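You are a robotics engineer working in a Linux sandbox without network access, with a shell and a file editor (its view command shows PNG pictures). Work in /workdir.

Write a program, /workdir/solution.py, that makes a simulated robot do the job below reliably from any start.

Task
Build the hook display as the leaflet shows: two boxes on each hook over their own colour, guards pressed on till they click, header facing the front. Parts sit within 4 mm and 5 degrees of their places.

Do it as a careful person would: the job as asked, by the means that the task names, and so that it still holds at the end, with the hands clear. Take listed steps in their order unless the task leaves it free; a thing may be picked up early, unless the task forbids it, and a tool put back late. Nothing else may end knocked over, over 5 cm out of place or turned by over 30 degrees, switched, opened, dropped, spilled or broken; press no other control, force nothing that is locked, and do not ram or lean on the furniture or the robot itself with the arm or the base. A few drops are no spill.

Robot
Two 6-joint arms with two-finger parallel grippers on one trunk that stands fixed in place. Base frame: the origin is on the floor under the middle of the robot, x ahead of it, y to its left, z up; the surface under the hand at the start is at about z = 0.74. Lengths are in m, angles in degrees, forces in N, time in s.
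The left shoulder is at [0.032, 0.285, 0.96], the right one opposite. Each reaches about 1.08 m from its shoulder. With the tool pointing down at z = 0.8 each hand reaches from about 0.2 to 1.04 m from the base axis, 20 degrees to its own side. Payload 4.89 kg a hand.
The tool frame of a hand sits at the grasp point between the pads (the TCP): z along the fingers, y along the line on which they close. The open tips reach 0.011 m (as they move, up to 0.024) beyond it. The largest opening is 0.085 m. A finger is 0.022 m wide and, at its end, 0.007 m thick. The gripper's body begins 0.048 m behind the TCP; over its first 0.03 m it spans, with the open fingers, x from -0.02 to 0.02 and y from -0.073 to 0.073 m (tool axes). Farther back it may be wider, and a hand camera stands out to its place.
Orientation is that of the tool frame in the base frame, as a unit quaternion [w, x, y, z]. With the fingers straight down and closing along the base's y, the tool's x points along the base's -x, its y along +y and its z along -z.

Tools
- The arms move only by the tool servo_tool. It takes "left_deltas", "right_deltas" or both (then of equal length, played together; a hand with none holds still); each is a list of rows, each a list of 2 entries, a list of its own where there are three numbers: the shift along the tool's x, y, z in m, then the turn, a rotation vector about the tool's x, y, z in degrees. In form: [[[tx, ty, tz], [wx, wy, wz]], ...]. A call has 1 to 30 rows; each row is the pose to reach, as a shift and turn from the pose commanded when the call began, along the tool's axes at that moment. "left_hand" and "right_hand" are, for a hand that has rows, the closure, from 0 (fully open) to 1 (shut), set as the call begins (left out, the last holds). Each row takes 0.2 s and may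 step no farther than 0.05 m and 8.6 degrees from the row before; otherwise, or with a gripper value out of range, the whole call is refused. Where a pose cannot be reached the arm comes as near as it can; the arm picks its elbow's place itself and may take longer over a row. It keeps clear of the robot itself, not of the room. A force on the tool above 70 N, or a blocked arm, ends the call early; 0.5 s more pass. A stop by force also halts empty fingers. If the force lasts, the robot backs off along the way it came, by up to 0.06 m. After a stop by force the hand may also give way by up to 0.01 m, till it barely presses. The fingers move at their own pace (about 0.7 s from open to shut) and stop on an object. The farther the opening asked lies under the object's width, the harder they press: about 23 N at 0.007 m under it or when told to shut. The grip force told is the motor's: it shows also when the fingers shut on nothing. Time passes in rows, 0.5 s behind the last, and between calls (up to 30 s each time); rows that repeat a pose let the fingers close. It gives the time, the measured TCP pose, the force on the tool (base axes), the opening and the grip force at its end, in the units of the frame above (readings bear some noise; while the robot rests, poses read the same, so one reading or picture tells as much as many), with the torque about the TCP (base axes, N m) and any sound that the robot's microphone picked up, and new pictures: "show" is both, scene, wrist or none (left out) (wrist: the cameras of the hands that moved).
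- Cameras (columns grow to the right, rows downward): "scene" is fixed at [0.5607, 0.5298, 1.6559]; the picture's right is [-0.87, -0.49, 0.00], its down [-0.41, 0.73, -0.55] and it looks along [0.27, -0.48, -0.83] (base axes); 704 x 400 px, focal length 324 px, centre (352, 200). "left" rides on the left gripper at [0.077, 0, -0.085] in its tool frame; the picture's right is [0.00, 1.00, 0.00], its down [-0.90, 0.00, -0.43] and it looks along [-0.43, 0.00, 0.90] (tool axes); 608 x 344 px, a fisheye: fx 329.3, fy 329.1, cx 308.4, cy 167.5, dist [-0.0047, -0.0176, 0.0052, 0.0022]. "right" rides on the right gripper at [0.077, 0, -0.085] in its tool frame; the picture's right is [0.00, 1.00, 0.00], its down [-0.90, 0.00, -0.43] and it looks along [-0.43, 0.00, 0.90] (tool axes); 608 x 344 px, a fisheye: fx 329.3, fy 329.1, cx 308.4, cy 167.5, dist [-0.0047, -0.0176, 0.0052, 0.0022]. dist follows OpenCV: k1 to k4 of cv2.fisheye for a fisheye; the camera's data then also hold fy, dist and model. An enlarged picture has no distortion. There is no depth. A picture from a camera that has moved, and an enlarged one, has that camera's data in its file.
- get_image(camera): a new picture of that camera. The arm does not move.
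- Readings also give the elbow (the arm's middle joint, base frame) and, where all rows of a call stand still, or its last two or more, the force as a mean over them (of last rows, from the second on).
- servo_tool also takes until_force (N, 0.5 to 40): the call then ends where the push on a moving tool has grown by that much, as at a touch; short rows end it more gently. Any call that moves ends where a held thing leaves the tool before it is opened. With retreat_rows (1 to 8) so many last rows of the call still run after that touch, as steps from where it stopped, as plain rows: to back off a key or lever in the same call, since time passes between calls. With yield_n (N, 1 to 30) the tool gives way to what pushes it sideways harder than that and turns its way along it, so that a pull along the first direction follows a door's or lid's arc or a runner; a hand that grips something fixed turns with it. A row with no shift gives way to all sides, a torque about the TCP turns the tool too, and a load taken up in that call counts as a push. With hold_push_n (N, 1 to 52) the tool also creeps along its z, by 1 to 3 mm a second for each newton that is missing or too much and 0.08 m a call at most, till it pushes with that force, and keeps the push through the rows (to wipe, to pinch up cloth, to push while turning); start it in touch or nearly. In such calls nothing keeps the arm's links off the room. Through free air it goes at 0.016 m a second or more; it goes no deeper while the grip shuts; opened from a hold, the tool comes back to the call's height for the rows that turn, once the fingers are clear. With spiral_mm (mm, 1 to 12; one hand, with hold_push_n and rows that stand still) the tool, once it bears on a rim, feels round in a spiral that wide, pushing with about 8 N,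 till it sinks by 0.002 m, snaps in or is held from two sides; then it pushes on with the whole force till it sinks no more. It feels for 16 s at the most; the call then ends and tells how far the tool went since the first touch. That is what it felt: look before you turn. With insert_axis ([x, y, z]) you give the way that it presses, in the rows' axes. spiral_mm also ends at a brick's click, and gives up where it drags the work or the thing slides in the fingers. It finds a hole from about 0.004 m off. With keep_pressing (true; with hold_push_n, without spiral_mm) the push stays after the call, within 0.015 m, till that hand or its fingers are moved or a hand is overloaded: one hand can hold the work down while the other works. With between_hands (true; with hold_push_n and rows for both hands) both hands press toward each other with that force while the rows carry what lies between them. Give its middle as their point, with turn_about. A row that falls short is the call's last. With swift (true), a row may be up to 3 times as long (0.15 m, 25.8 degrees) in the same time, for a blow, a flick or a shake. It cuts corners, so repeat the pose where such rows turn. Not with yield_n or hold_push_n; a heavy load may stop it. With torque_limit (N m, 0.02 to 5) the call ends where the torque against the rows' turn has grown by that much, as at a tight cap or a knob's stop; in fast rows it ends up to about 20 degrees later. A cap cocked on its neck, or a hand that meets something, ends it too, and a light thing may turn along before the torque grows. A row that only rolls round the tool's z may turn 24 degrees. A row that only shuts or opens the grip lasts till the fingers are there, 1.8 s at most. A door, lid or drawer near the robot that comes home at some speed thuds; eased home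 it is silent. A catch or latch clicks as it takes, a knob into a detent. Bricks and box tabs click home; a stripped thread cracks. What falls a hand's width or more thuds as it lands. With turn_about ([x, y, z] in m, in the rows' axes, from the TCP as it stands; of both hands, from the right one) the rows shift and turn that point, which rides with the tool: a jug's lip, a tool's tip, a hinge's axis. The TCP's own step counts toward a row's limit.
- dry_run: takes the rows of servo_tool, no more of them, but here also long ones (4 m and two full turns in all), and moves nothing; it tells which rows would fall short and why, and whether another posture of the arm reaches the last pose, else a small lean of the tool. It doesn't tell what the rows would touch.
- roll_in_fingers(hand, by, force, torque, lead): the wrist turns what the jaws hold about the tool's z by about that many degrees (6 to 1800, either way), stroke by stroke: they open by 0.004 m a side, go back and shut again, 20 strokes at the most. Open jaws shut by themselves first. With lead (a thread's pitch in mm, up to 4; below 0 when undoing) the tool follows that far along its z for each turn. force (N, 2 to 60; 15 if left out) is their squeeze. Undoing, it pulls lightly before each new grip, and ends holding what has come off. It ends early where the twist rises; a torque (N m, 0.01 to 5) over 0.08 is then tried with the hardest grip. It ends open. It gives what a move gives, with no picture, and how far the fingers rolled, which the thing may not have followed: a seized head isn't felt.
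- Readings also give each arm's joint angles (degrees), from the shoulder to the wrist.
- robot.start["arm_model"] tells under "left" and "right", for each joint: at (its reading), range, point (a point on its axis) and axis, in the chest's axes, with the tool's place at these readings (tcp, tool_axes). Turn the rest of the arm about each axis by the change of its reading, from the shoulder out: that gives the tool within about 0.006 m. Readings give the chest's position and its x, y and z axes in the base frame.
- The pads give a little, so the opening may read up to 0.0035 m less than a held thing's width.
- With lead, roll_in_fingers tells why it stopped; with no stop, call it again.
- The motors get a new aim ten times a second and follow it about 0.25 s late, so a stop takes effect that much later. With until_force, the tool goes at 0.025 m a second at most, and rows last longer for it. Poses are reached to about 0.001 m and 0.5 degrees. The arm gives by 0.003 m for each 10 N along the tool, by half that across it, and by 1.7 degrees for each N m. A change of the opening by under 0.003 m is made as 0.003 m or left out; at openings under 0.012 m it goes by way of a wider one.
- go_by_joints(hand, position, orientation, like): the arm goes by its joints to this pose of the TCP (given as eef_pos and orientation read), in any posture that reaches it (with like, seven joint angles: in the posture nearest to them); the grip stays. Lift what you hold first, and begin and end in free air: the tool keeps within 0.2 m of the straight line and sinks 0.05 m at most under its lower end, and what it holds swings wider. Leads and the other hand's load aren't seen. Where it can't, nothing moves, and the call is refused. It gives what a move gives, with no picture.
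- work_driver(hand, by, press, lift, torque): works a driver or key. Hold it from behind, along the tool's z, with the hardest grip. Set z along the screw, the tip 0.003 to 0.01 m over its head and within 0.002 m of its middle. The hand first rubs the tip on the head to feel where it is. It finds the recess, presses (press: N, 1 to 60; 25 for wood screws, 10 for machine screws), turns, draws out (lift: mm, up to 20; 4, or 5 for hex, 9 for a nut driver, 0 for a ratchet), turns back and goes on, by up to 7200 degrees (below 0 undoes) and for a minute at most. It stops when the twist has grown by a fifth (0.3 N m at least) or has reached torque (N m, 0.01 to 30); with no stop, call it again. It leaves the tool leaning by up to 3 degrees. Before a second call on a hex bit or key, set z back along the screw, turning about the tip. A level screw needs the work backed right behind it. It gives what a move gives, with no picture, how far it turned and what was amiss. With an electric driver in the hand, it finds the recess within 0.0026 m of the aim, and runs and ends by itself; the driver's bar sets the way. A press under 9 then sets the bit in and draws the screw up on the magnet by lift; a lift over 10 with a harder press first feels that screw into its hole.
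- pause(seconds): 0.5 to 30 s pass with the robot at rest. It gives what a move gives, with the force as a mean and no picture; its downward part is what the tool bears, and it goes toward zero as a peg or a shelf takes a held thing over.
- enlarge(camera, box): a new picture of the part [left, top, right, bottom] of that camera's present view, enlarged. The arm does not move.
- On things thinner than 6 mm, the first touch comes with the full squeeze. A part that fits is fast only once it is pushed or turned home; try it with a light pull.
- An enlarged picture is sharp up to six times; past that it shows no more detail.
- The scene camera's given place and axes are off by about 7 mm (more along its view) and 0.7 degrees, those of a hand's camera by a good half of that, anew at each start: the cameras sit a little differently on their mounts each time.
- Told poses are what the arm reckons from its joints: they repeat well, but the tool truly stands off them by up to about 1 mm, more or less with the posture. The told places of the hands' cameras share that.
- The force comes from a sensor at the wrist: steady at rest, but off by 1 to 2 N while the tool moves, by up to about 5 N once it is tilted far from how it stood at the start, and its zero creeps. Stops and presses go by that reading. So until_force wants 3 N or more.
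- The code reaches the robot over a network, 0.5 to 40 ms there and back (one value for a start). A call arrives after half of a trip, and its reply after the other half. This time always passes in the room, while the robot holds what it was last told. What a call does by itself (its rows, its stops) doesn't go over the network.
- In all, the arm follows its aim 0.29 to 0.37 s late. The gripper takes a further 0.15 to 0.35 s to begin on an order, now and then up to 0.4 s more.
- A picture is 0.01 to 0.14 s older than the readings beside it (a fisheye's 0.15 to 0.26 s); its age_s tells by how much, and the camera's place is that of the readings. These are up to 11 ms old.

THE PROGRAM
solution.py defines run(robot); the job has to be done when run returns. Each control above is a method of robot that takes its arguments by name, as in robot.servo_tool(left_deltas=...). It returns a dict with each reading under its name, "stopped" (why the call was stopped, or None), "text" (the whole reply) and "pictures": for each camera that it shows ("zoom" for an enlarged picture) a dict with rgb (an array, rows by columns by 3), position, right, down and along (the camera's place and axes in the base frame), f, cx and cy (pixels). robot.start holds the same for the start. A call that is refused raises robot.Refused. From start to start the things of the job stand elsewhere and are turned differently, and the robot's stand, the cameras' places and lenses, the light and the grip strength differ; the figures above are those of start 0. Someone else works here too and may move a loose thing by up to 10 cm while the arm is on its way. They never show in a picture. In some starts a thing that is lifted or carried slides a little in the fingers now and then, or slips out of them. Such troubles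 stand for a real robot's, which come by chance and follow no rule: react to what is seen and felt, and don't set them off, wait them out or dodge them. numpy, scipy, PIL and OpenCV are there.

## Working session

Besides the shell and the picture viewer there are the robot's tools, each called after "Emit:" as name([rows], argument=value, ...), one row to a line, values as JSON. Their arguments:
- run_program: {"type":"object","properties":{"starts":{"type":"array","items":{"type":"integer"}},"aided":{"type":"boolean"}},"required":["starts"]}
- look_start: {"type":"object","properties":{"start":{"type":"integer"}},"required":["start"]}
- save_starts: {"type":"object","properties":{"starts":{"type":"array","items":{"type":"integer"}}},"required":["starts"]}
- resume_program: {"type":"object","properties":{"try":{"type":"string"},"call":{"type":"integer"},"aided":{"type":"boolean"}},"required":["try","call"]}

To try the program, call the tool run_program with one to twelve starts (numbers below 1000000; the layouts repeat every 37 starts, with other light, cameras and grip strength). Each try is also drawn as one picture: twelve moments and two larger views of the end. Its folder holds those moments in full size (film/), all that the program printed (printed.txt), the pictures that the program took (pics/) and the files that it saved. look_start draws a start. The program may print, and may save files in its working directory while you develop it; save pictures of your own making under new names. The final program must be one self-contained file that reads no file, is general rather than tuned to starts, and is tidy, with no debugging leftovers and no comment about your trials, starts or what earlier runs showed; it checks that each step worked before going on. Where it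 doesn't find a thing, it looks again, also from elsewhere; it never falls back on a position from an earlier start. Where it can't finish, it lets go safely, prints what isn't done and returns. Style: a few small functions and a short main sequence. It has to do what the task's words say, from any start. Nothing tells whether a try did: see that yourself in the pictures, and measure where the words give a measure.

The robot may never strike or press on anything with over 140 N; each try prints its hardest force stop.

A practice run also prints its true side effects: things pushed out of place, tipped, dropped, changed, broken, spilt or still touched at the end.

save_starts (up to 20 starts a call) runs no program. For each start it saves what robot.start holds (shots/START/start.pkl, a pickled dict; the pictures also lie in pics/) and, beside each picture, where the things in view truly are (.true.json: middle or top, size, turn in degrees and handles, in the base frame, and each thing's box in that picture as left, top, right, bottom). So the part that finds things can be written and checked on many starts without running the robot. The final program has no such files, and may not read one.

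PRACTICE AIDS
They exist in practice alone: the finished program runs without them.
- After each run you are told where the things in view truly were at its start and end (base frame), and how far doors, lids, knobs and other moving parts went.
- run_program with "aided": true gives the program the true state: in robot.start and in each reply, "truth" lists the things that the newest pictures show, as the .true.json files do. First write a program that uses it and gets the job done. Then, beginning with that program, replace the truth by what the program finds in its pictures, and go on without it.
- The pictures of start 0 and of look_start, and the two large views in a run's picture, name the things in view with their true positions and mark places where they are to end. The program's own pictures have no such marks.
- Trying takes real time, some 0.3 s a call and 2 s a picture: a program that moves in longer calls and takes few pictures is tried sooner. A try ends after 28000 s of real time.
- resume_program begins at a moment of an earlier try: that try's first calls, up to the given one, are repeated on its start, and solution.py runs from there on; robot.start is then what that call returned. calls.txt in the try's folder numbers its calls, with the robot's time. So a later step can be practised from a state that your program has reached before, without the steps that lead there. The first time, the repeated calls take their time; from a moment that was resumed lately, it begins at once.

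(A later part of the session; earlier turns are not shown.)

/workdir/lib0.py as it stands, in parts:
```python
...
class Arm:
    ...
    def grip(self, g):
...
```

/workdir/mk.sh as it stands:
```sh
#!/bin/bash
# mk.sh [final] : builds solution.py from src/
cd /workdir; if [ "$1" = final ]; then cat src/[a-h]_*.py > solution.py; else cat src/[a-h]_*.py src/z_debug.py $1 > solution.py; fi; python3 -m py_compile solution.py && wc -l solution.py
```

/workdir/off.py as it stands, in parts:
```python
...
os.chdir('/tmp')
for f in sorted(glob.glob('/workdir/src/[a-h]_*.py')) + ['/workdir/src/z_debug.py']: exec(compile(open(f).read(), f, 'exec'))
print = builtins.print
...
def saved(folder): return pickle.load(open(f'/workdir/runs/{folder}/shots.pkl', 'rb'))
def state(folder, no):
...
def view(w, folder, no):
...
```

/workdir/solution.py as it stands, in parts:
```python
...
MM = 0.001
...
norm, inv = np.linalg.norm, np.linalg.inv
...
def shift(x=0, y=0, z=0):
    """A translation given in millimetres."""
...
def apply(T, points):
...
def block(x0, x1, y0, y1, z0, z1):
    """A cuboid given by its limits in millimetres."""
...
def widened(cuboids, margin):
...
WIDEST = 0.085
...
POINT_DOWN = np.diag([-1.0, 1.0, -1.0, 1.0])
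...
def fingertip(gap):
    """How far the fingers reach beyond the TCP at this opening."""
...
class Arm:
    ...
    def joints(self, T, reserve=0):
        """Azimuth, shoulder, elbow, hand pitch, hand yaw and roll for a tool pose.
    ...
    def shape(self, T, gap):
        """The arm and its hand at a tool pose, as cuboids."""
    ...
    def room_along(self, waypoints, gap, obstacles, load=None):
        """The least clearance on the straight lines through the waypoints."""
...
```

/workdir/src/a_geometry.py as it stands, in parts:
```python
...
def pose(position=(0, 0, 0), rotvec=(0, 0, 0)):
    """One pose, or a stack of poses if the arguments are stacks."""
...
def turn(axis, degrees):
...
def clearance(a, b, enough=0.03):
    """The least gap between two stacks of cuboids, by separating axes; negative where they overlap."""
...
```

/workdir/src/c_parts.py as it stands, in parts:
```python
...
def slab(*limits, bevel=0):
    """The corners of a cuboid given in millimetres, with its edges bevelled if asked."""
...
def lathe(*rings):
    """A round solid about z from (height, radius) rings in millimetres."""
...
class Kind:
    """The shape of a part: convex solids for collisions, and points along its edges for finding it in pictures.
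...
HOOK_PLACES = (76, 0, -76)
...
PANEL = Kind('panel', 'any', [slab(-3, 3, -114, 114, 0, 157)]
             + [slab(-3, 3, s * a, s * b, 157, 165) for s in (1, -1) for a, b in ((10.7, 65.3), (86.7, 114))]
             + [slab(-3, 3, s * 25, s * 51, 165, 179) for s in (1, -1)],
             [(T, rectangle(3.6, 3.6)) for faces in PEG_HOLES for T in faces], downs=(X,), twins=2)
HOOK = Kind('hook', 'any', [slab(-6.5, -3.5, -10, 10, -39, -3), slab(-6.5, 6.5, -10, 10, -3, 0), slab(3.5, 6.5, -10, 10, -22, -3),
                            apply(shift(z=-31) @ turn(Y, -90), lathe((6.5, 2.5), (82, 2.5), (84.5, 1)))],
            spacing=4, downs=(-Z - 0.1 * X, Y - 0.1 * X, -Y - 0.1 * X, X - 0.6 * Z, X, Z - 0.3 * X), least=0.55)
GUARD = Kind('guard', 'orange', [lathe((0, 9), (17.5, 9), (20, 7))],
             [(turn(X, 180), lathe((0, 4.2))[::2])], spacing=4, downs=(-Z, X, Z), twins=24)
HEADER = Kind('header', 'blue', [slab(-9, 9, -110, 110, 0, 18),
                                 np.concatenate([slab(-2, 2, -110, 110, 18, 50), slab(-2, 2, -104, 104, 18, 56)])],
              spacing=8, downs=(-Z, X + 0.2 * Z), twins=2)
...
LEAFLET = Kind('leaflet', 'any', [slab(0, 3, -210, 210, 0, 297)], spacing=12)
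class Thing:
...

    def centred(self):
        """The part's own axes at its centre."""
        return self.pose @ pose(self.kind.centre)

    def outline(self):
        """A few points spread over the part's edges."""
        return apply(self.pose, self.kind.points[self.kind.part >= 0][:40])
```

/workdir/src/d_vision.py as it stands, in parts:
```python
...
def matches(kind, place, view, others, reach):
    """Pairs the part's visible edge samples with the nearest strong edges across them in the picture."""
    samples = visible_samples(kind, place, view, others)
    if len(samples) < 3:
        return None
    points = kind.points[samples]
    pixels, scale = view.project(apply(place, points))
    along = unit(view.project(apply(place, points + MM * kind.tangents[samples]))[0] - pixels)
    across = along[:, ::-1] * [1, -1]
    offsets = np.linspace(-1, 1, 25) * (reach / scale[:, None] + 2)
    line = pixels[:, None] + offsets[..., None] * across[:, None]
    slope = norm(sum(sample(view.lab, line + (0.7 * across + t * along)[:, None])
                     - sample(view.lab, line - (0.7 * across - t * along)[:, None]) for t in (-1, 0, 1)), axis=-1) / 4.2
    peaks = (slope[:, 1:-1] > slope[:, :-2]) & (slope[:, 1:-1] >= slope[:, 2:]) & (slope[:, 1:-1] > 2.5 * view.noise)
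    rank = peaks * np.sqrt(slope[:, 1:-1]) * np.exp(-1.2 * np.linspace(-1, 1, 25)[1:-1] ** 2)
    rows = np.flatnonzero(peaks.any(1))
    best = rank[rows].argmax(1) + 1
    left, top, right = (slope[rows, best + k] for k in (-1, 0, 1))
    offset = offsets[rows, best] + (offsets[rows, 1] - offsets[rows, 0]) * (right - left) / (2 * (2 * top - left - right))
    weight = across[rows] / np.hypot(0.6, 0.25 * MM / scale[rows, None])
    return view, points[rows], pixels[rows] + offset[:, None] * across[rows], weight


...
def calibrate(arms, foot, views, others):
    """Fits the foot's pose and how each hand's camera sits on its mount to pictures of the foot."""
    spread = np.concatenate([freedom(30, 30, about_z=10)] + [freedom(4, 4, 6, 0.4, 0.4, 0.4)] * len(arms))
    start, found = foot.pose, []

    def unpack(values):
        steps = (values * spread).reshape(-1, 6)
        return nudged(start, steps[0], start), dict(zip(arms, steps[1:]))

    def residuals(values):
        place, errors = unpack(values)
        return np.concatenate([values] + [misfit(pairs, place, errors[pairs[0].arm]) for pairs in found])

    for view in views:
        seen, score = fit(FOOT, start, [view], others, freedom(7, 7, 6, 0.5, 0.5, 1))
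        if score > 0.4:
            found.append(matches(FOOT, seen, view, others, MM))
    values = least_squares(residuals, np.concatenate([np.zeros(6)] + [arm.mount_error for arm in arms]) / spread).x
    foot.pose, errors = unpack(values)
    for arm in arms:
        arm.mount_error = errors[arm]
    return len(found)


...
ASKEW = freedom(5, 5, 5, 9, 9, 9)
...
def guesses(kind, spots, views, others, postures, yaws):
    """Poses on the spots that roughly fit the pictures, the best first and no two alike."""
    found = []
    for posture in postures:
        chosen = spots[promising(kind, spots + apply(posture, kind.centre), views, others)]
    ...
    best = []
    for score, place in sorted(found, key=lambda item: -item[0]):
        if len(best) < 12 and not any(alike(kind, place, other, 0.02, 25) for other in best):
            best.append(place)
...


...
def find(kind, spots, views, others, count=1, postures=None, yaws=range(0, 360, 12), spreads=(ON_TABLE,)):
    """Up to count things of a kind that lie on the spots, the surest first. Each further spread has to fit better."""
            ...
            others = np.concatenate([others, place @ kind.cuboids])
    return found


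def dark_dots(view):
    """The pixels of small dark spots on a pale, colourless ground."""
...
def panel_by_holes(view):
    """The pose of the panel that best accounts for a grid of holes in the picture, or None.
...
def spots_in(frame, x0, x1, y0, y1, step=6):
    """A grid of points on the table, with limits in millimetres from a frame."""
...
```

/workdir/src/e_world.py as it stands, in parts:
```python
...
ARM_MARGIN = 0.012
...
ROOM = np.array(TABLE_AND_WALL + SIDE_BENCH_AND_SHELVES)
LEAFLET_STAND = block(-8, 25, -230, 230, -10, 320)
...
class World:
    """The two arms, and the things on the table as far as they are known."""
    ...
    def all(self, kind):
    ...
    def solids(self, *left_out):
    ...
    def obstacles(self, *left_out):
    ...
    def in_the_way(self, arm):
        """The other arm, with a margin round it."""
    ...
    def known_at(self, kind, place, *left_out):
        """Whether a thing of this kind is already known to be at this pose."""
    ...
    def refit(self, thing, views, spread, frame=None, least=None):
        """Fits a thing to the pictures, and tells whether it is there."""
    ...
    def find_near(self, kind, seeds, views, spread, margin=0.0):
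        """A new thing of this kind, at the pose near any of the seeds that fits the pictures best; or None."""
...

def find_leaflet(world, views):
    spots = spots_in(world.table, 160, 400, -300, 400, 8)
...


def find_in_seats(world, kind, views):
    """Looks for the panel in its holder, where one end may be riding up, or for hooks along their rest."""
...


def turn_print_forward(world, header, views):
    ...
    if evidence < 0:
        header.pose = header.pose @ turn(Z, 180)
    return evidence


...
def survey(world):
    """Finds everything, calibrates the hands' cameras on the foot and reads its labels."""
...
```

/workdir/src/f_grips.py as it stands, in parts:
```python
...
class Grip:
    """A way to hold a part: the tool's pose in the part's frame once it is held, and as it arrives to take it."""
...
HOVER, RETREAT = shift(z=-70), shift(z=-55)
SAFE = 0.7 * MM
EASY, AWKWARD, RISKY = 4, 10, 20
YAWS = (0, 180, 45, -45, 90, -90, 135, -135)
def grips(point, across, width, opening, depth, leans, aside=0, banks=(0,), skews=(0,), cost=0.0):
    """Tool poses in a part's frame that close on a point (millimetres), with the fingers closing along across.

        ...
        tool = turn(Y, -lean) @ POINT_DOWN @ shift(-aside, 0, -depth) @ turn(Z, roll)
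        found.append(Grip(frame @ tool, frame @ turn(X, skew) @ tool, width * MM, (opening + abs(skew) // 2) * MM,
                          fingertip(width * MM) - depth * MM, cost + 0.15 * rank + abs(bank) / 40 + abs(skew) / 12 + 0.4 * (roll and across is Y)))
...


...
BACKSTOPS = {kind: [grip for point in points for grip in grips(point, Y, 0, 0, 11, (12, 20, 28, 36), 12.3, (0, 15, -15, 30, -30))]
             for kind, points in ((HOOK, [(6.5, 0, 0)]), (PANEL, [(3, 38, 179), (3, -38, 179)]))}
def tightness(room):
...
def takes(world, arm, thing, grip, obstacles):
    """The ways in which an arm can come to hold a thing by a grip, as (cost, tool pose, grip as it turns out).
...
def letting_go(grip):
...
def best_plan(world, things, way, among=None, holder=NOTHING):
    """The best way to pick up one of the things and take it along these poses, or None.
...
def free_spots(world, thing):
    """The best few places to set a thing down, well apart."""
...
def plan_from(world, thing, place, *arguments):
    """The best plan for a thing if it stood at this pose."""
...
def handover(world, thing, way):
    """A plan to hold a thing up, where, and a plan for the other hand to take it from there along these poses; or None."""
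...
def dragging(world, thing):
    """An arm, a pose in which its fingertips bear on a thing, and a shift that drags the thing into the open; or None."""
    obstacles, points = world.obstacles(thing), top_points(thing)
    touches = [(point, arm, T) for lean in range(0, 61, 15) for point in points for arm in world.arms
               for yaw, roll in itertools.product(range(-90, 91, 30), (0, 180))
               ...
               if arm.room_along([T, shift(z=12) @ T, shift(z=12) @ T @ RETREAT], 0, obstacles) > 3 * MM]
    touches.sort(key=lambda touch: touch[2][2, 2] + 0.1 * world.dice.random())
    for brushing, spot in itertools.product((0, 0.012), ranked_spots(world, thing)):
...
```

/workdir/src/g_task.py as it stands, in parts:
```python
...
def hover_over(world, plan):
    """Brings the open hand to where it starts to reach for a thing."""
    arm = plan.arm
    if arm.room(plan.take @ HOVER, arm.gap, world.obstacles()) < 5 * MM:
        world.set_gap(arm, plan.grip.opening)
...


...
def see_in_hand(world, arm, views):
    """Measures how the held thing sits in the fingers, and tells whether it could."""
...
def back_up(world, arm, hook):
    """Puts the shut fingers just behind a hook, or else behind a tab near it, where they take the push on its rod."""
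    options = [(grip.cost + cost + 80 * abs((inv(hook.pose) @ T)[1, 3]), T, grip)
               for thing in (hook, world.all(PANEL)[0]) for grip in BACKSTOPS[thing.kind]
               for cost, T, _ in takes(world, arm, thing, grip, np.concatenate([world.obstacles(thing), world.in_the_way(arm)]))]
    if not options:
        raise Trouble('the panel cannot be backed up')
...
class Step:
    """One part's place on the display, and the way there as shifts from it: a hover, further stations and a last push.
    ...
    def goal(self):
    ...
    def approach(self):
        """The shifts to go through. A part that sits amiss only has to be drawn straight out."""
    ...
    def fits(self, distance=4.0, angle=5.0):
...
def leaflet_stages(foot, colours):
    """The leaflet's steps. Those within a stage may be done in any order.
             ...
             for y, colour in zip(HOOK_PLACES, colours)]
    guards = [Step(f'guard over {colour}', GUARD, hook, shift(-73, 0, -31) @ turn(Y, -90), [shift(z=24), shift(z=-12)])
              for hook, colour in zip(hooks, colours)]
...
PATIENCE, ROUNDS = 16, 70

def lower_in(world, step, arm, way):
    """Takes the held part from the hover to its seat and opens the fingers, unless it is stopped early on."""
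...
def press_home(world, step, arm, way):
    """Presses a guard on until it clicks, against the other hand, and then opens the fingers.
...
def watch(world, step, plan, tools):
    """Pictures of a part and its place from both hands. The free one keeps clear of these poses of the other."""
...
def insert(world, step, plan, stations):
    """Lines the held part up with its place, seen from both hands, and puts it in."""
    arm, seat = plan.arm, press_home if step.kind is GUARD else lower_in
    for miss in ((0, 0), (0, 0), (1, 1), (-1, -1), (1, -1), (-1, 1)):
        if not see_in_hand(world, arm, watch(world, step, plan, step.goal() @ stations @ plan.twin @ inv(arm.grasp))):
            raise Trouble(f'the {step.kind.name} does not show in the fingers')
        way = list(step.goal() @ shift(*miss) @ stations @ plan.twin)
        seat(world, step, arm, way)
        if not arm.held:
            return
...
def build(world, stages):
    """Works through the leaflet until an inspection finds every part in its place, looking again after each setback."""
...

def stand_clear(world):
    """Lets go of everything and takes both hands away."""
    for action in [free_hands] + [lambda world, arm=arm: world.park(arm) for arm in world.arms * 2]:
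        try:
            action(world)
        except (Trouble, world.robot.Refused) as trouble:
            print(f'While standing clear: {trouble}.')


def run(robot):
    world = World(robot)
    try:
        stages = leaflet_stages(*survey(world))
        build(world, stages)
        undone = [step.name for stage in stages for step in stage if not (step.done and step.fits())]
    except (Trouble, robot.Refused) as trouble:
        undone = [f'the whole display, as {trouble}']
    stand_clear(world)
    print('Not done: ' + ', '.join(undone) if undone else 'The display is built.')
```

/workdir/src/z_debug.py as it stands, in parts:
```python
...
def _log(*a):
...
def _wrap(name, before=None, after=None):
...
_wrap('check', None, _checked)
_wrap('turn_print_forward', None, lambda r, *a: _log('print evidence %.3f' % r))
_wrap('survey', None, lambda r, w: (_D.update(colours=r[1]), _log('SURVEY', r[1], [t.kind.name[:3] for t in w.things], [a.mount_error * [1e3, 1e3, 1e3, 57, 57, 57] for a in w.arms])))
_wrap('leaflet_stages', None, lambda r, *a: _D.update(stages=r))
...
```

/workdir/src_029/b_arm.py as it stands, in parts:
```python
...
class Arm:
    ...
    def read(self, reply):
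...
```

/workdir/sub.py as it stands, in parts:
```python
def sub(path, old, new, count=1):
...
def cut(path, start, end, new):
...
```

```bash
cd /workdir && cat > t3.py <<'E'
exec(open('/workdir/off.py').read())
for f,lo,hi in (('028_start85',47,86),('028_start85',95,116)):
    nos=[s['no'] for s in saved(f)['shots'] if lo<=s['no']<=hi]
    w,st=state(f,nos[-1]); V=[view(w,f,n) for n in nos[:6]]
    for t in w.all(PANEL): w.things.remove(t)
    th=w.find_near(PANEL,[p for v in V if (p:=panel_by_holes(v)) is not None],V,ASKEW,0.1)
    step=st[0][0]; way=[*(step.goal() @ step.approach()[:-1]), step.goal()]
    t=time.time(); d=dragging(w,th); print('drag',d and (d[0].name,d[2]*1e3),time.time()-t)
    yaw=np.degrees(np.arctan2(th.pose[1,2],th.pose[0,2]))
    for yw in (yaw,45,-45,90,-90,180):
      ok=[]
      for sp in spots_in(w.table,-150,260,-520,520,30):
        pl=pose(sp)@turn(Z,yw)@PANEL.postures[0]
        if pl[0,2]*np.cos(np.radians(yw))+pl[1,2]*np.sin(np.radians(yw))<0: pl=pose(sp)@turn(Z,yw+180)@PANEL.postures[0]
        if clearance(pl@PANEL.cuboids,np.concatenate([w.solids(th),w.furniture[1:]]))>0.002:
            p=plan_from(w,th,pl,way); ok.append(((sp[:2]*1e3).astype(int).tolist(),p and round(p.cost)))
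      print(round(yw),len(ok),[o for o in ok if o[1]][:8])
E
python3 t3.py 2>&1 | cut -c1-400
```

```text
drag ('right', array([ -70.4, -370.4,   -0. ])) 0.932476282119751
1 16 [([643, -455], 5), ([673, -455], 5)]
45 12 []
-45 14 [([883, 504], 5), ([913, 504], 5)]
90 37 [([643, -485], 5), ([673, -485], 5), ([703, -485], 5), ([733, -485], 5), ([763, -485], 7), ([793, -485], 6), ([823, -485], 5), ([853, -485], 5)]
-90 34 [([643, -455], 5), ([973, -455], 5), ([643, -425], 5), ([973, -425], 5), ([1003, -425], 7), ([913, 474], 5), ([943, 474], 7), ([973, 474], 5)]
180 17 [([643, -455], 6), ([673, -455], 6), ([973, 54], 10), ([973, 84], 10), ([973, 474], 6), ([1003, 474], 6), ([1033, 474], 6), ([883, 504], 6)]
drag None 1.4433059692382812
6 17 [([643, -455], 5), ([673, -455], 5), ([703, -455], 5)]
45 12 []
-45 14 [([883, 504], 5), ([913, 504], 5)]
90 37 [([643, -485], 5), ([673, -485], 5), ([703, -485], 5), ([733, -485], 5), ([763, -485], 7), ([793, -485], 6), ([823, -485], 5), ([853, -485], 5)]
-90 34 [([643, -455], 5), ([973, -455], 5), ([643, -425], 5), ([973, -425], 5), ([1003, -425], 7), ([913, 474], 5), ([943, 474], 7), ([973, 474], 5)]
180 17 [([643, -455], 6), ([673, -455], 6), ([973, 54], 10), ([973, 84], 10), ([973, 474], 6), ([1003, 474], 6), ([1033, 474], 6), ([883, 504], 6)]
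```

```bash
cd /workdir && cat > c1.py <<'E'
_CANDS = [('028_start84', 96)]; _ARGS = (); ROUNDS = 5
_open = open_steps
def open_steps(stages): return _open(stages[:2])
E
./mk.sh "exp4.py c1.py"
```

```text
2053 solution.py
```

Emit:
resume_program(try="028_start84", call=96, aided=true)

```text
start 84: the program ran to its end; ended at 540 s after 132 calls; force stops 0; side effects: none; picture: runs/031_start84/film.png
truly, at the start (base frame, m): peg panel middle [1.012, -0.323, 0.835], turned -88.0 degrees; header sign middle [1.003, -0.048, 0.768], turned 84.0 degrees; display hook middle [0.879, -0.295, 0.779], turned -118.0 degrees; lens wipes box middle [0.825, 0.152, 0.787], turned -90.0 degrees; lens wipes box middle [0.845, 0.265, 0.787], turned -51.0 degrees; display hook middle [0.855, -0.339, 0.779], turned -118.0 degrees; shoe wipes box middle [0.72, 0.319, 0.787], turned -88.0 degrees; shoe wipes box middle [0.916, 0.125, 0.787], turned -118.0 degrees; display hook middle [0.832, -0.383, 0.779], turned -118.0 degrees; stain wipes box middle [0.763, 0.107, 0.787], turned -76.0 degrees; stain wipes box middle [0.916, 0.209, 0.787], turned -84.0 degrees; tip guard middle [0.7, -0.244, 0.75], turned -55.0 degrees; tip guard middle [0.748, -0.321, 0.75], turned -120.0 degrees; tip guard middle [0.758, -0.446, 0.75], turned 49.0 degrees; hook rest middle [0.88, -0.352, 0.768], turned -118.0 degrees; display foot middle [0.845, -0.1, 0.763], turned -90.0 degrees
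truly, at the end (base frame, m): peg panel middle [0.885, -0.1, 0.845], turned 90.0 degrees; header sign middle [1.003, -0.048, 0.768], turned 84.0 degrees; display hook middle [0.845, -0.024, 0.896], turned -90.0 degrees; lens wipes box middle [0.825, 0.152, 0.787], turned -90.0 degrees; lens wipes box middle [0.845, 0.265, 0.787], turned -51.0 degrees; display hook middle [0.845, -0.099, 0.896], turned -90.0 degrees; shoe wipes box middle [0.72, 0.319, 0.787], turned -88.0 degrees; shoe wipes box middle [0.916, 0.125, 0.787], turned -118.0 degrees; display hook middle [0.845, -0.175, 0.896], turned -90.0 degrees; stain wipes box middle [0.763, 0.107, 0.787], turned -76.0 degrees; stain wipes box middle [0.916, 0.209, 0.787], turned -84.0 degrees; tip guard middle [0.7, -0.244, 0.75], turned -55.0 degrees; tip guard middle [0.748, -0.321, 0.75], turned -120.0 degrees; tip guard middle [0.758, -0.446, 0.75], turned 49.0 degrees; display foot middle [0.845, -0.1, 0.763], turned -90.0 degrees; hook rest middle [0.856, -0.355, 0.768], turned -104.0 degrees
TRUE panel 0.5; hook 1.5; box 59 -94 -94 -70 -70 -70 304.3; guard 277.5; header 222.2
96 Setback: no part for the panel has been found that can be gripped. | 156 The panel met resistance; lining it up again. | 225 open [] ...  | real 752 s
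```

```bash
cd /workdir && ls runs | tail -3 && grep -vE "near |find " runs/031_start84/log.txt | awk '$1<=170' | sed -E 's/ +/ /g' | cut -c1-140 | tail -24; awk 'length>130' src/[a-h]_*.py | wc -l; wc -l src/[a-h]_*.py
```

```text
030_start92
030_start93
031_start84
 96 0s >>> Setback: no part for the panel has been found that can be gripped.
 96 0s RECOVER
110 304s refit hook [99, 101, 103, 106, 108, 110] q 0.46 FAILED [0. 0. 0.] [-0. 0. -0.] E [-0. -0.2 0.8] tilt 90
110 304s INSPECT
120 332s refit foot [113, 115, 118, 120] q 0.74 ok [ 0. -0.4 0. ] [-0. 0. -0.1] E [-0.7 0. -0. ] tilt 0
140 392s lacking []
140 392s PICK panel right grip 11 cost 2.0 [ 907.6 -250.4 788.9]
144 405s refit panel [144] q 0.76 ok [-0.8 0.5 -0. ] [-0.1 -0.2 0.2] E [-1.2 0.1 0.9] tilt 59
150 415s gap 25.7 force [ 1.7 -0.4 -2.5]
155 428s refit foot [154, 155] q 0.80 ok [ 0.9 -0.1 0. ] [ 0. 0. -0.] E [ 0.2 -0.1 0. ] tilt 0
155 428s refit panel [154, 155] q 0.64 ok [15.7 -1.4 -1.4] [-0.1 -9.3 0.4] E [ 1.3 -1.4 -0.5] tilt 9
156 430s stopped: row 7 (right hand): the force on the tool changed by as much as was asked; the comma
156 430s at [ 0.8 -1.1 21.4] [ 0.3 -1.2 -0.6] [ 886. -101.3 787.4]
156 430s >>> The panel met resistance; lining it up again.
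160 433s refit foot [159, 160] q 0.81 ok [-0.3 0. 0. ] [ 0. 0. -0.] E [-0.2 -0.1 0. ] tilt 0
160 433s refit panel [159, 160] q 0.70 ok [-1.9 -1. -2.2] [-0.2 0.5 -0.4] E [ 0.6 -1.4 -0.5] tilt 1
162 437s open right [ 884.3 -100.1 756.3] [ 1.6 -2.7 1.5]
166 441s refit foot [165, 166] q 0.80 ok [-0.2 0.1 0. ] [ 0. 0. -0.] E [-0.3 -0. 0. ] tilt 0
166 441s refit panel [165, 166] q 0.70 ok [ 0.9 -0.3 -0.9] [0.1 0.3 0.2] E [ 0.1 -0.4 -0.1] tilt 0
166 441s CHECK panel [ 0.4 -0.3 -0.6] 0.4 deg done
166 441s PICK hook right grip 8 cost 0.8 [ 840.7 -299.2 780.1]
170 451s refit hook [170] q 0.83 ok [ 0.4 0.3 -0.1] [-0. 0. 0.8] E [0. 0.1 1. ] tilt 91
9
  122 src/a_geometry.py
  221 src/b_arm.py
  132 src/c_parts.py
  318 src/d_vision.py
  324 src/e_world.py
  271 src/f_grips.py
  518 src/g_task.py
 1906 total
```

```bash
cd /workdir && cp -r src src_031 && ./mk.sh final && awk 'length>128 {print FILENAME":"FNR": "length": "$0}' src/[a-h]_*.py | cut -c1-200; python3 - <<'E'
import ast,re,collections
s=open('/workdir/solution.py').read(); t=ast.parse(s)
words=collections.Counter(re.findall(r'\w+',s))
defs=set()
for n in ast.walk(t):
    if isinstance(n,(ast.FunctionDef,ast.ClassDef)): defs.add(n.name)
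    if isinstance(n,ast.Name) and isinstance(n.ctx,ast.Store): defs.add(n.id)
    if isinstance(n,ast.Attribute) and isinstance(n.ctx,ast.Store): defs.add(n.attr)
    if isinstance(n,ast.alias): defs.add(n.asname or n.name)
print('once:',[d for d in defs if words[d]<2])
for f in ast.walk(t):
    if isinstance(f,ast.FunctionDef):
        loads={n.id for n in ast.walk(f) if isinstance(n,ast.Name) and isinstance(n.ctx,ast.Load)}
        st={n.id for n in ast.walk(f) if isinstance(n,ast.Name) and isinstance(n.ctx,ast.Store)}|{a.arg for a in f.args.args}
        u=st-loads-{'_','self'}
        if u: print(f.name,u)
        if f.end_lineno-f.lineno>24: print('long',f.name,f.end_lineno-f.lineno)
attrs={n.attr for n in ast.walk(t) if isinstance(n,ast.Attribute) and isinstance(n.ctx,ast.Store)}-{n.attr for n in ast.walk(t) if isinstance(n,ast.Attribute) and isinstance(n.ctx,ast.Load)}
print(attrs)
E
grep -nE "#" solution.py | cut -c1-120
```

```text
1906 solution.py
src/c_parts.py:99: 130: HOOK = Kind('hook', 'any', [slab(-6.5, -3.5, -10, 10, -39, -3), slab(-6.5, 6.5, -10, 10, -3, 0), slab(3.5, 6.5, -10, 10, -22, -3),
src/e_world.py:156: 134:         place, score = max((item for item in fitted if not self.known_at(kind, item[0])), key=lambda item: item[1], default=(None, 0))
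src/f_grips.py:34: 147:                           fingertip(width * MM) - depth * MM, cost + 0.15 * rank + abs(bank) / 40 + abs(skew) / 12 + 0.4 * (roll and across is Y)))
src/f_grips.py:57: 133:         yield from grips((x, 0, -31), Y, 5, 16, 18, (0, 20, -20, 40), banks=(0, 75, -75, 90, -90, 105, -105, 135, -135, 180), cost=2)
src/f_grips.py:73: 138:         yield from grips((0, y, 43), X, 4, 28, 12, (25, -25, 0, 45, -45, 62, -62), skews=(0, 14, -14, 26, -26, 38, -38), cost=abs(y) / 80)
src/f_grips.py:92: 130: BACKSTOPS = {kind: [grip for point in points for grip in grips(point, Y, 0, 0, 11, (12, 20, 28, 36), 12.3, (0, 15, -15, 30, -30))]
src/f_grips.py:124: 139:             found.append((tightness(room) + 100 * rise + stretch, T, dataclasses.replace(grip, held=grip.held @ change) if rise else grip))
src/f_grips.py:133: 129:         if tools[0][2, 2] < 0.1 and (room := arm.room_along([tools[0], tools[0] @ RETREAT], letting_go(grip), obstacles)) > SAFE:
src/f_grips.py:234: 139:     spots = sorted(free_spots(world, thing) + [apply(world.table, np.array([0, y, 0.02])) for y in (0.26, -0.26)], key=lambda p: abs(p[1]))
src/f_grips.py:237: 139:         if clearance(place @ thing.kind.cuboids, world.obstacles(thing)) > 0.02 and (first := best_plan(world, [thing], [place], lifting)):
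src/f_grips.py:239: 129:             second = plan_from(world, thing, place, way, [choice for choice in delivering if choice[1] is not first.arm], holder)
src/f_grips.py:260: 130:                for T in [pose(point) @ turn(Z, yaw) @ turn(Y, -lean) @ POINT_DOWN @ shift(8 * (lean > 0), 0, -24) @ turn(Z, roll)]
src/g_task.py:137: 129:                for cost, T, _ in takes(world, arm, thing, grip, np.concatenate([world.obstacles(thing), world.in_the_way(arm)]))]
src/g_task.py:228: 136:     hooks = [Step(f'hook over {colour}', HOOK, panel, shift(0, y, 160), [shift(-22, 0, 32)] + [shift(1.3, 0, z) for z in (30, 9, -1.5)])
src/g_task.py:233: 130:                          [shift(-110 - x, 0, 4), shift(z=4), shift(z=1.5)], lead, guards) for hook, colour in zip(hooks, colours)]
src/g_task.py:253: 137:     if not any(world.refit(base, views, scale * spread, base.pose, least) for scale, least in ((1, 0.7), (3, 0.7), (8, 0.7), (1, 0.42))):
src/g_task.py:460: 130:     for plan, step, things, way in sorted(options, key=lambda option: option[0].cost if option[0] else 100 + world.dice.random()):
once: ['run', 'centred']
guesses {'score'}
lower_in {'world', 'step'}
long route 26
set()
28:# ---------------------------------------------------------------- geometry
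124:# ---------------------------------------------------------------- the arms
345:# ---------------------------------------------------------------- the parts
477:# ---------------------------------------------------------------- seeing
479:#            hue (degrees), saturation, brightness
796:# ---------------------------------------------------------------- the workplace
975:# ---------------------------------------------------------------- taking stock
1120:# ---------------------------------------------------------------- choosing grips
1391:# ---------------------------------------------------------------- handling
1562:# ---------------------------------------------------------------- the leaflet
1632:# ---------------------------------------------------------------- checking the display
1714:# ---------------------------------------------------------------- building
```

```bash
cd /workdir && python3 - <<'E'
import sys; sys.path.insert(0,'/workdir')
from sub import sub, cut
C,D,W,F,G='c_parts.py','d_vision.py','e_world.py','f_grips.py','g_task.py'
cut(C,"    def centred(self):","    def outline(self):","")
cut(C,"HOOK = Kind('hook'","            spacing=4, downs=(-Z - 0.1","""HOOK = Kind('hook', 'any',
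            [slab(-6.5, -3.5, -10, 10, -39, -3), slab(-6.5, 6.5, -10, 10, -3, 0), slab(3.5, 6.5, -10, 10, -22, -3),
             apply(shift(z=-31) @ turn(Y, -90), lathe((6.5, 2.5), (82, 2.5), (84.5, 1)))],
""")
sub(D,"        arm.mount_error = errors[arm]\n    return len(found)\n","        arm.mount_error = errors[arm]\n")
sub(D,"    for score, place in sorted(found, key=lambda item: -item[0]):","    for _, place in sorted(found, key=lambda item: -item[0]):")
sub(W,"""        place, score = max((item for item in fitted if not self.known_at(kind, item[0])), key=lambda item: item[1], default=(None, 0))
""","""        new = [item for item in fitted if not self.known_at(kind, item[0])]
        place, score = max(new, key=lambda item: item[1], default=(None, 0))
""")
sub(W,"        header.pose = header.pose @ turn(Z, 180)\n    return evidence\n","        header.pose = header.pose @ turn(Z, 180)\n")
cut(W,"def find_leaflet(","def find_in_seats(",'''def find_furniture(world, views):
    """Notes what the arms have to keep clear of. If the leaflet does not show, that is the whole back of the table."""
    spots = spots_in(world.table, 160, 400, -300, 400, 8)
    found = find(LEAFLET, spots, views, world.solids(), postures=[turn(Y, 30)], yaws=(-6, 0, 6))
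    stand = found[0].pose @ LEAFLET_STAND if found else world.table @ block(210, 500, -200, 450, 0, 290)
    world.furniture = np.concatenate([world.table @ ROOM, [stand]])


''')
sub(W,"    find_leaflet(world, views)","    find_furniture(world, views)")
cut(F,"        found.append(Grip(frame @ tool","    return found\n\n\ndef box_grips","""        penalty = 0.15 * rank + abs(bank) / 40 + abs(skew) / 12 + 0.4 * (roll and across is Y)
        found.append(Grip(frame @ tool, frame @ turn(X, skew) @ tool, width * MM, (opening + abs(skew) // 2) * MM,
                          fingertip(width * MM) - depth * MM, cost + penalty))
""")
sub(F,"(0, 20, -20, 40), banks=(0, 75, -75, 90, -90, 105, -105, 135, -135, 180), cost=2)","(0, 20, -20, 40),\n                         banks=(0, 75, -75, 90, -90, 105, -105, 135, -135, 180), cost=2)")
sub(F,"62, -62), skews=(0, 14, -14, 26, -26, 38, -38), cost=abs(y) / 80)","62, -62),\n                         skews=(0, 14, -14, 26, -26, 38, -38), cost=abs(y) / 80)")
sub(F,"BACKSTOPS = {kind: [grip for point in points for grip in grips(","BACKSTOPS = {kind: [grip for point in points\n                    for grip in grips(")
sub(F,"            found.append((tightness(room) + 100 * rise + stretch, T, dataclasses.replace(grip, held=grip.held @ change) if rise else grip))",
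"            actual = dataclasses.replace(grip, held=grip.held @ change) if rise else grip\n            found.append((tightness(room) + 100 * rise + stretch, T, actual))")
cut(F,"        if tools[0][2, 2] < 0.1 and (room :=","    return found\n\n\ndef letting_go","""        last = tools[0]
        if last[2, 2] < 0.1 and (room := arm.room_along([last, last @ RETREAT], letting_go(grip), obstacles)) > SAFE:
            room = min(room, arm.room_along(tools, grip.width, obstacles))
            if room > SAFE:
                found.append((tightness(room), twin, last))
""")
cut(F,"    spots = sorted(free_spots(world, thing) + [apply","    return None\n\n\ndef top_points","""    beside_the_foot = [apply(world.table, np.array([0, y, 0.02])) for y in (0.26, -0.26)]
    spots = sorted(free_spots(world, thing) + beside_the_foot, key=lambda spot: abs(spot[1]))
    for height, spot, tilt, yaw in itertools.product((0.1, 0.2), spots, (45, -45, 20, -20), YAWS):
        place = pose(spot + height * Z) @ turn(Z, yaw) @ turn(Y, tilt)
        roomy = clearance(place @ thing.kind.cuboids, world.obstacles(thing)) > 0.02
        if roomy and (first := best_plan(world, [thing], [place], lifting)):
            holder = widened(first.arm.shape(place @ inv(first.grasp), WIDEST), 2 * ARM_MARGIN)
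            other_hand = [(grip, arm) for grip, arm in delivering if arm is not first.arm]
            second = plan_from(world, thing, place, way, other_hand, holder)
            if second and second.cost < AWKWARD:
                return first, place, second
""")
cut(F,"    touches = [(point, arm, T) for lean","    touches.sort(","""    tools = [turn(Z, yaw) @ turn(Y, -lean) @ POINT_DOWN @ shift(8 * (lean > 0), 0, -24) @ turn(Z, roll)
             for lean, yaw, roll in itertools.product(range(0, 61, 15), range(-90, 91, 30), (0, 180))]
    touches = [(point, arm, T) for point in points for T in pose(point) @ tools for arm in world.arms
               if arm.room_along([T, shift(z=12) @ T, shift(z=12) @ T @ RETREAT], 0, obstacles) > 3 * MM]
""")
cut(G,"    options = [(grip.cost + cost + 80","    if not options:","""    other_arm = world.in_the_way(arm)
    options = [(grip.cost + cost + 80 * abs((inv(hook.pose) @ T)[1, 3]), T, grip)
               for thing in (hook, world.all(PANEL)[0]) for grip in BACKSTOPS[thing.kind]
               for cost, T, _ in takes(world, arm, thing, grip, np.concatenate([world.obstacles(thing), other_arm]))]
""")
cut(G,"    hooks = [Step(f'hook over","    guards = [Step(","""    over_the_top = [shift(-22, 0, 32)] + [shift(1.3, 0, z) for z in (30, 9, -1.5)]
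    hooks = [Step(f'hook over {colour}', HOOK, panel, shift(0, y, 160), over_the_top) for y, colour in zip(HOOK_PLACES, colours)]
""")
sub(G,"shift(z=1.5)], lead, guards) for hook, colour in zip(hooks, colours)]","shift(z=1.5)], lead, guards)\n                    for hook, colour in zip(hooks, colours)]")
sub(G,"    if not any(world.refit(base, views, scale * spread, base.pose, least) for scale, least in ((1, 0.7), (3, 0.7), (8, 0.7), (1, 0.42))):",
"    attempts = ((1, 0.7), (3, 0.7), (8, 0.7), (1, 0.42))\n    if not any(world.refit(base, views, scale * spread, base.pose, least) for scale, least in attempts):")
sub(G,"    for plan, step, things, way in sorted(options, key=lambda option: option[0].cost if option[0] else 100 + world.dice.random()):",
"    options.sort(key=lambda option: option[0].cost if option[0] else 100 + world.dice.random())\n    for plan, step, things, way in options:")
sub(G,"def lower_in(world, step, arm, way):","def lower_in(arm, way):")
sub(G,"    arm, seat = plan.arm, press_home if step.kind is GUARD else lower_in\n","    arm = plan.arm\n")
sub(G,"        seat(world, step, arm, way)\n","        if step.kind is GUARD:\n            press_home(world, step, arm, way)\n        else:\n            lower_in(arm, way)\n")
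sub(G,"        if not see_in_hand(world, arm, watch(world, step, plan, step.goal() @ stations @ plan.twin @ inv(arm.grasp))):",
"        views = watch(world, step, plan, step.goal() @ stations @ plan.twin @ inv(arm.grasp))\n        if not see_in_hand(world, arm, views):")
cut(G,"def stand_clear(world):",None,'''def stand_clear(world):
    """Lets go of everything and takes both hands away. Each hand gets a second chance once the other has gone."""
    for action, subject in [(free_hands, world)] + [(world.park, arm) for arm in world.arms * 2]:
        try:
            action(subject)
        except (Trouble, ValueError, world.robot.Refused) as trouble:
            print(f'While standing clear: {trouble}.')


def run(robot):
    world = World(robot)
    try:
        stages = leaflet_stages(*survey(world))
        build(world, stages)
        undone = [step.name for stage in stages for step in stage if not (step.done and step.fits())]
    except (Trouble, ValueError, robot.Refused) as trouble:
        undone = [f'the whole display, as {trouble}']
    stand_clear(world)
    print('Not done: ' + ', '.join(undone) if undone else 'The display is built.')
''')
sub('z_debug.py',"_wrap('turn_print_forward', None, lambda r, *a: _log('print evidence %.3f' % r))\n","")
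E
./mk.sh final; awk 'length>130' solution.py | wc -l; cat > t1.py <<'E'
exec(open('/workdir/off.py').read())
# offline smoke test of the edited planners
w,st=state('029_start87',695); h=w.all(HEADER)[0]; step=st[-1][0]
way=[*(step.goal() @ step.approach()[:-1]), step.goal()]
t=time.time(); r=handover(w,h,way); print('handover',r and (r[0].cost,r[2].cost,r[2].arm.name,np.degrees(r[2].arm.joints(r[2].take))),time.time()-t)
t=time.time(); d=dragging(w,h); print('drag',d and (d[0].name,d[2]*1e3),time.time()-t)
w,st=state('030_start56',19); V=[view(w,'030_start56',s['no']) for s in saved('030_start56')['shots'][1:7]] if False else None
E
sed -i '$d' t1.py; python3 t1.py; sed -n '/^def insert/,/^def rehang/p' solution.py
```

```text
1919 solution.py
0
handover (np.float64(9.894090478190662), np.float64(6.237126743321232), 'right', array([ 17.8,  65.7,  27. ,  -1.5,  64.1, 109.7])) 2.348684072494507
drag ('left', array([-128.1,  288.1,   -0. ])) 0.2199699878692627
def insert(world, step, plan, stations):
    """Lines the held part up with its place, seen from both hands, and puts it in."""
    arm = plan.arm
    for miss in ((0, 0), (0, 0), (1, 1), (-1, -1), (1, -1), (-1, 1)):
        views = watch(world, step, plan, step.goal() @ stations @ plan.twin @ inv(arm.grasp))
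        if not see_in_hand(world, arm, views):
            raise Trouble(f'the {step.kind.name} does not show in the fingers')
        way = list(step.goal() @ shift(*miss) @ stations @ plan.twin)
        if step.kind is GUARD:
            press_home(world, step, arm, way)
        else:
            lower_in(arm, way)
        if not arm.held:
            return
        print(f'The {step.name} met resistance; lining it up again.')
        carry(arm, [T for T in way[-2::-1] if apart(T, way[0])[0] <= apart(arm.held.pose, way[0])[0]], step=0.008)
    raise Trouble(f'the {step.kind.name} does not go in')


def rehang(world, step, plan, stations):
```

Emit:
run_program(starts=[20,21,22,23,24])

```text
start 20: the program ran to its end; ended at 2771 s after 1139 calls; force stops 0; side effects: none; picture: runs/032_start20/film.png
truly, at the start (base frame, m): peg panel middle [0.98, -0.375, 0.835], turned -83.0 degrees; header sign middle [0.937, 0.198, 0.768], turned -94.0 degrees; display hook middle [0.824, -0.358, 0.779], turned -84.0 degrees; lens wipes box middle [0.703, 0.147, 0.787], turned -97.0 degrees; lens wipes box middle [0.766, 0.203, 0.787], turned -67.0 degrees; display hook middle [0.829, -0.408, 0.779], turned -84.0 degrees; shoe wipes box middle [0.822, 0.173, 0.787], turned 118.0 degrees; shoe wipes box middle [0.97, 0.018, 0.787], turned -128.0 degrees; display hook middle [0.834, -0.458, 0.779], turned -84.0 degrees; stain wipes box middle [0.678, -0.001, 0.787], turned -99.0 degrees; stain wipes box middle [0.889, 0.215, 0.787], turned -88.0 degrees; tip guard middle [0.683, -0.236, 0.75], turned -67.0 degrees; tip guard middle [0.875, -0.286, 0.75], turned -66.0 degrees; tip guard middle [0.679, -0.436, 0.75], turned -104.0 degrees;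 hook rest middle [0.857, -0.405, 0.768], turned -84.0 degrees; panel holder middle [0.98, -0.375, 0.753], turned -83.0 degrees
truly, at the end (base frame, m): peg panel middle [0.884, -0.1, 0.845], turned -90.0 degrees; header sign middle [0.882, 0.219, 0.747], turned -99.0 degrees; display hook middle [0.845, -0.024, 0.895], turned -90.0 degrees; lens wipes box middle [0.836, -0.025, 0.847], turned -90.0 degrees; lens wipes box middle [0.861, -0.024, 0.848], turned -90.0 degrees; display hook middle [0.845, -0.099, 0.895], turned -90.0 degrees; shoe wipes box middle [0.859, -0.099, 0.847], turned 90.0 degrees; shoe wipes box middle [0.977, 0.02, 0.787], turned -136.0 degrees; display hook middle [0.845, -0.175, 0.895], turned -90.0 degrees; stain wipes box middle [0.86, -0.175, 0.847], turned -90.0 degrees; stain wipes box middle [0.835, -0.175, 0.847], turned -90.0 degrees; tip guard middle [0.683, -0.236, 0.75], turned -67.0 degrees; tip guard middle [0.875, -0.286, 0.75], turned -66.0 degrees; tip guard middle [0.679, -0.436, 0.75], turned -104.0 degrees
Setback: the yellow box did not come along.
Setback: the yellow box did not come along.
Setback: the yellow box did not come along.
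Setback: the yellow box did not come along.
Setback: the yellow box did not come along.
Setback: the yellow box did not come along.
Setback: the yellow box did not come along.
Setback: the yellow box did not come along.
Setback: the yellow box did not come along.
Setback: the yellow box did not come along.
Setback: the yellow box did not come along.
Setback: the yellow box did not come along.
Setback: the yellow box did not come along.
Setback: the yellow box did not come along.
Setback: the yellow box did not come along.
Setback: the yellow box did not come along.
Setback: the yellow box did not come along.
Not done: front yellow box, guard over teal, guard over yellow, guard over red, header

start 21: the program ran to its end; ended at 650 s after 339 calls; force stops 0; side effects: none; picture: runs/032_start21/film.png
truly, at the start (base frame, m): peg panel middle [1.076, -0.28, 0.835], turned -79.0 degrees; header sign middle [0.707, 0.339, 0.768], turned 101.0 degrees; display hook middle [0.857, -0.201, 0.779], turned -113.0 degrees; lens wipes box middle [0.817, 0.239, 0.787], turned -84.0 degrees; lens wipes box middle [0.877, 0.37, 0.787], turned -81.0 degrees; display hook middle [0.838, -0.247, 0.779], turned -113.0 degrees; shoe wipes box middle [0.842, 0.44, 0.787], turned -121.0 degrees; shoe wipes box middle [0.886, 0.192, 0.787], turned 69.0 degrees; display hook middle [0.818, -0.292, 0.779], turned -113.0 degrees; stain wipes box middle [0.692, 0.158, 0.787], turned -80.0 degrees; stain wipes box middle [0.908, 0.293, 0.787], turned -66.0 degrees; tip guard middle [0.719, -0.15, 0.75], turned -75.0 degrees; tip guard middle [0.755, -0.218, 0.75], turned -115.0 degrees; tip guard middle [0.689, -0.312, 0.75], turned -58.0 degrees; hook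 rest middle [0.863, -0.257, 0.768], turned -113.0 degrees
truly, at the end (base frame, m): peg panel middle [0.884, 0.0, 0.845], turned -90.0 degrees; header sign middle [0.883, 0.001, 0.949], turned -90.0 degrees; display hook middle [0.845, 0.076, 0.895], turned -90.0 degrees; lens wipes box middle [0.857, 0.076, 0.847], turned -90.0 degrees; lens wipes box middle [0.833, 0.076, 0.847], turned -90.0 degrees; display hook middle [0.845, 0.001, 0.895], turned -90.0 degrees; shoe wipes box middle [0.834, 0.001, 0.847], turned -90.0 degrees; shoe wipes box middle [0.857, 0.001, 0.847], turned 90.0 degrees; display hook middle [0.845, -0.076, 0.895], turned -90.0 degrees; stain wipes box middle [0.859, -0.076, 0.847], turned -90.0 degrees; stain wipes box middle [0.834, -0.076, 0.847], turned -90.0 degrees; tip guard middle [0.801, 0.076, 0.883], turned -90.0 degrees; tip guard middle [0.801, 0.001, 0.883], turned -90.0 degrees; tip guard middle [0.801, -0.076, 0.883], turned -92.0 degrees
The display is built.

start 22: the program ran to its end; ended at 947 s after 509 calls; force stops 0; side effects: none; picture: runs/032_start22/film.png
truly, at the start (base frame, m): peg panel middle [1.005, -0.221, 0.835], turned -84.0 degrees; header sign middle [0.985, 0.08, 0.768], turned 110.0 degrees; display hook middle [0.808, -0.198, 0.779], turned -91.0 degrees; lens wipes box middle [0.768, 0.245, 0.787], turned 50.0 degrees; lens wipes box middle [0.922, 0.403, 0.787], turned -68.0 degrees; display hook middle [0.807, -0.248, 0.779], turned -91.0 degrees; shoe wipes box middle [0.818, 0.392, 0.787], turned -119.0 degrees; shoe wipes box middle [0.864, 0.215, 0.787], turned -89.0 degrees; display hook middle [0.807, -0.298, 0.779], turned -91.0 degrees; stain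 wipes box middle [0.668, 0.199, 0.787], turned -59.0 degrees; stain wipes box middle [0.77, 0.174, 0.787], turned -104.0 degrees; tip guard middle [0.637, -0.095, 0.75], turned -61.0 degrees; tip guard middle [0.662, -0.247, 0.75], turned 156.0 degrees; tip guard middle [0.787, -0.375, 0.75], turned -126.0 degrees; hook rest middle [0.835, -0.249, 0.768], turned -91.0 degrees; display foot middle [0.795, 0.0, 0.763], turned -90.0 degrees
truly, at the end (base frame, m): peg panel middle [0.834, 0.0, 0.845], turned -90.0 degrees; header sign middle [0.833, 0.0, 0.949], turned -90.0 degrees; display hook middle [0.795, 0.076, 0.895], turned -90.0 degrees; lens wipes box middle [0.805, 0.076, 0.847], turned 90.0 degrees; lens wipes box middle [0.782, 0.076, 0.847], turned -90.0 degrees; display hook middle [0.795, 0.0, 0.895], turned -90.0 degrees; shoe wipes box middle [0.782, 0.0, 0.847], turned -90.0 degrees; shoe wipes box middle [0.808, 0.0, 0.847], turned -90.0 degrees; display hook middle [0.795, -0.075, 0.895], turned -90.0 degrees; stain wipes box middle [0.805, -0.075, 0.847], turned -90.0 degrees; stain wipes box middle [0.782, -0.075, 0.847], turned -90.0 degrees; tip guard middle [0.751, 0.076, 0.883], turned -86.0 degrees; tip guard middle [0.751, 0.0, 0.883], turned 86.0 degrees; tip guard middle [0.751, -0.075, 0.883], turned -90.0 degrees
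The panel met resistance; lining it up again.
The display is built.

start 23: the program ran to its end; ended at 1487 s after 658 calls; force stops 0; side effects: none; picture: runs/032_start23/film.png
truly, at the start (base frame, m): peg panel middle [1.054, -0.413, 0.835], turned -102.0 degrees; header sign middle [0.947, 0.225, 0.768], turned 101.0 degrees; display hook middle [0.904, -0.37, 0.779], turned -114.0 degrees; lens wipes box middle [0.781, 0.151, 0.787], turned 90.0 degrees; lens wipes box middle [0.856, 0.221, 0.787], turned -78.0 degrees; display hook middle [0.883, -0.416, 0.779], turned -114.0 degrees; shoe wipes box middle [0.808, 0.269, 0.787], turned -86.0 degrees; shoe wipes box middle [1.0, -0.087, 0.787], turned -78.0 degrees; display hook middle [0.863, -0.462, 0.779], turned -114.0 degrees; stain wipes box middle [0.72, 0.046, 0.787], turned -112.0 degrees; stain wipes box middle [0.994, 0.057, 0.787], turned -66.0 degrees; tip guard middle [0.728, -0.358, 0.75], turned 39.0 degrees; tip guard middle [0.775, -0.445, 0.75], turned -77.0 degrees; tip guard middle [0.693, -0.451, 0.75], turned -75.0 degrees; hook rest middle [0.909, -0.427, 0.768], turned -114.0 degrees
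truly, at the end (base frame, m): peg panel middle [0.884, -0.15, 0.845], turned -90.0 degrees; header sign middle [0.883, -0.15, 0.949], turned -90.0 degrees; display hook middle [0.845, -0.073, 0.895], turned -90.0 degrees; lens wipes box middle [0.858, -0.073, 0.847], turned 90.0 degrees; lens wipes box middle [0.833, -0.073, 0.847], turned -90.0 degrees; display hook middle [0.845, -0.15, 0.895], turned -90.0 degrees; shoe wipes box middle [0.857, -0.15, 0.847], turned -90.0 degrees; shoe wipes box middle [0.834, -0.15, 0.847], turned -90.0 degrees; display hook middle [0.845, -0.225, 0.895], turned -90.0 degrees; stain wipes box middle [0.858, -0.225, 0.847], turned -90.0 degrees; stain wipes box middle [0.833, -0.225, 0.847], turned -90.0 degrees; tip guard middle [0.801, -0.073, 0.883], turned 91.0 degrees; tip guard middle [0.802, -0.15, 0.883], turned -91.0 degrees; tip guard middle [0.802, -0.225, 0.883], turned -92.0 degrees; night pad pack middle [0.466, 0.764, 0.85], turned -1.0 degrees
Setback: the yellow box did not come along.
Setback: the yellow box did not come along.
Setback: the yellow box did not come along.
Setback: the yellow box did not come along.
Setback: the yellow box did not come along.
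The display is built.

start 24: the program ran to its end; ended at 637 s after 340 calls; force stops 0; side effects: none; picture: runs/032_start24/film.png
truly, at the start (base frame, m): peg panel middle [1.057, -0.395, 0.835], turned -59.0 degrees; header sign middle [0.964, 0.076, 0.768], turned -93.0 degrees; display hook middle [0.815, -0.322, 0.779], turned -60.0 degrees; lens wipes box middle [0.815, 0.137, 0.787], turned -101.0 degrees; lens wipes box middle [0.838, 0.291, 0.787], turned -105.0 degrees; display hook middle [0.84, -0.366, 0.779], turned -60.0 degrees; shoe wipes box middle [0.72, 0.262, 0.787], turned -93.0 degrees; shoe wipes box middle [0.911, 0.077, 0.787], turned -106.0 degrees; display hook middle [0.865, -0.409, 0.779], turned -60.0 degrees; stain wipes box middle [0.749, 0.076, 0.787], turned -86.0 degrees; stain wipes box middle [0.896, 0.187, 0.787], turned -30.0 degrees; tip guard middle [0.692, -0.232, 0.75], turned -119.0 degrees; tip guard middle [0.678, -0.313, 0.75], turned -104.0 degrees; tip guard middle [0.855, -0.472, 0.75], turned -79.0 degrees; hook rest middle [0.864, -0.352, 0.768], turned -60.0 degrees; display foot middle [0.845, -0.1, 0.763], turned -90.0 degrees
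truly, at the end (base frame, m): peg panel middle [0.884, -0.1, 0.845], turned -90.0 degrees; header sign middle [0.883, -0.1, 0.949], turned -90.0 degrees; display hook middle [0.845, -0.024, 0.895], turned -90.0 degrees; lens wipes box middle [0.856, -0.024, 0.847], turned -90.0 degrees; lens wipes box middle [0.831, -0.024, 0.847], turned -90.0 degrees; display hook middle [0.845, -0.1, 0.895], turned -90.0 degrees; shoe wipes box middle [0.857, -0.1, 0.847], turned -90.0 degrees; shoe wipes box middle [0.833, -0.1, 0.847], turned -90.0 degrees; display hook middle [0.845, -0.175, 0.895], turned -90.0 degrees; stain wipes box middle [0.858, -0.175, 0.847], turned -90.0 degrees; stain wipes box middle [0.832, -0.175, 0.847], turned -90.0 degrees; tip guard middle [0.801, -0.024, 0.883], turned -89.0 degrees; tip guard middle [0.801, -0.1, 0.883], turned -90.0 degrees; tip guard middle [0.801, -0.175, 0.883], turned -91.0 degrees
The display is built.
```

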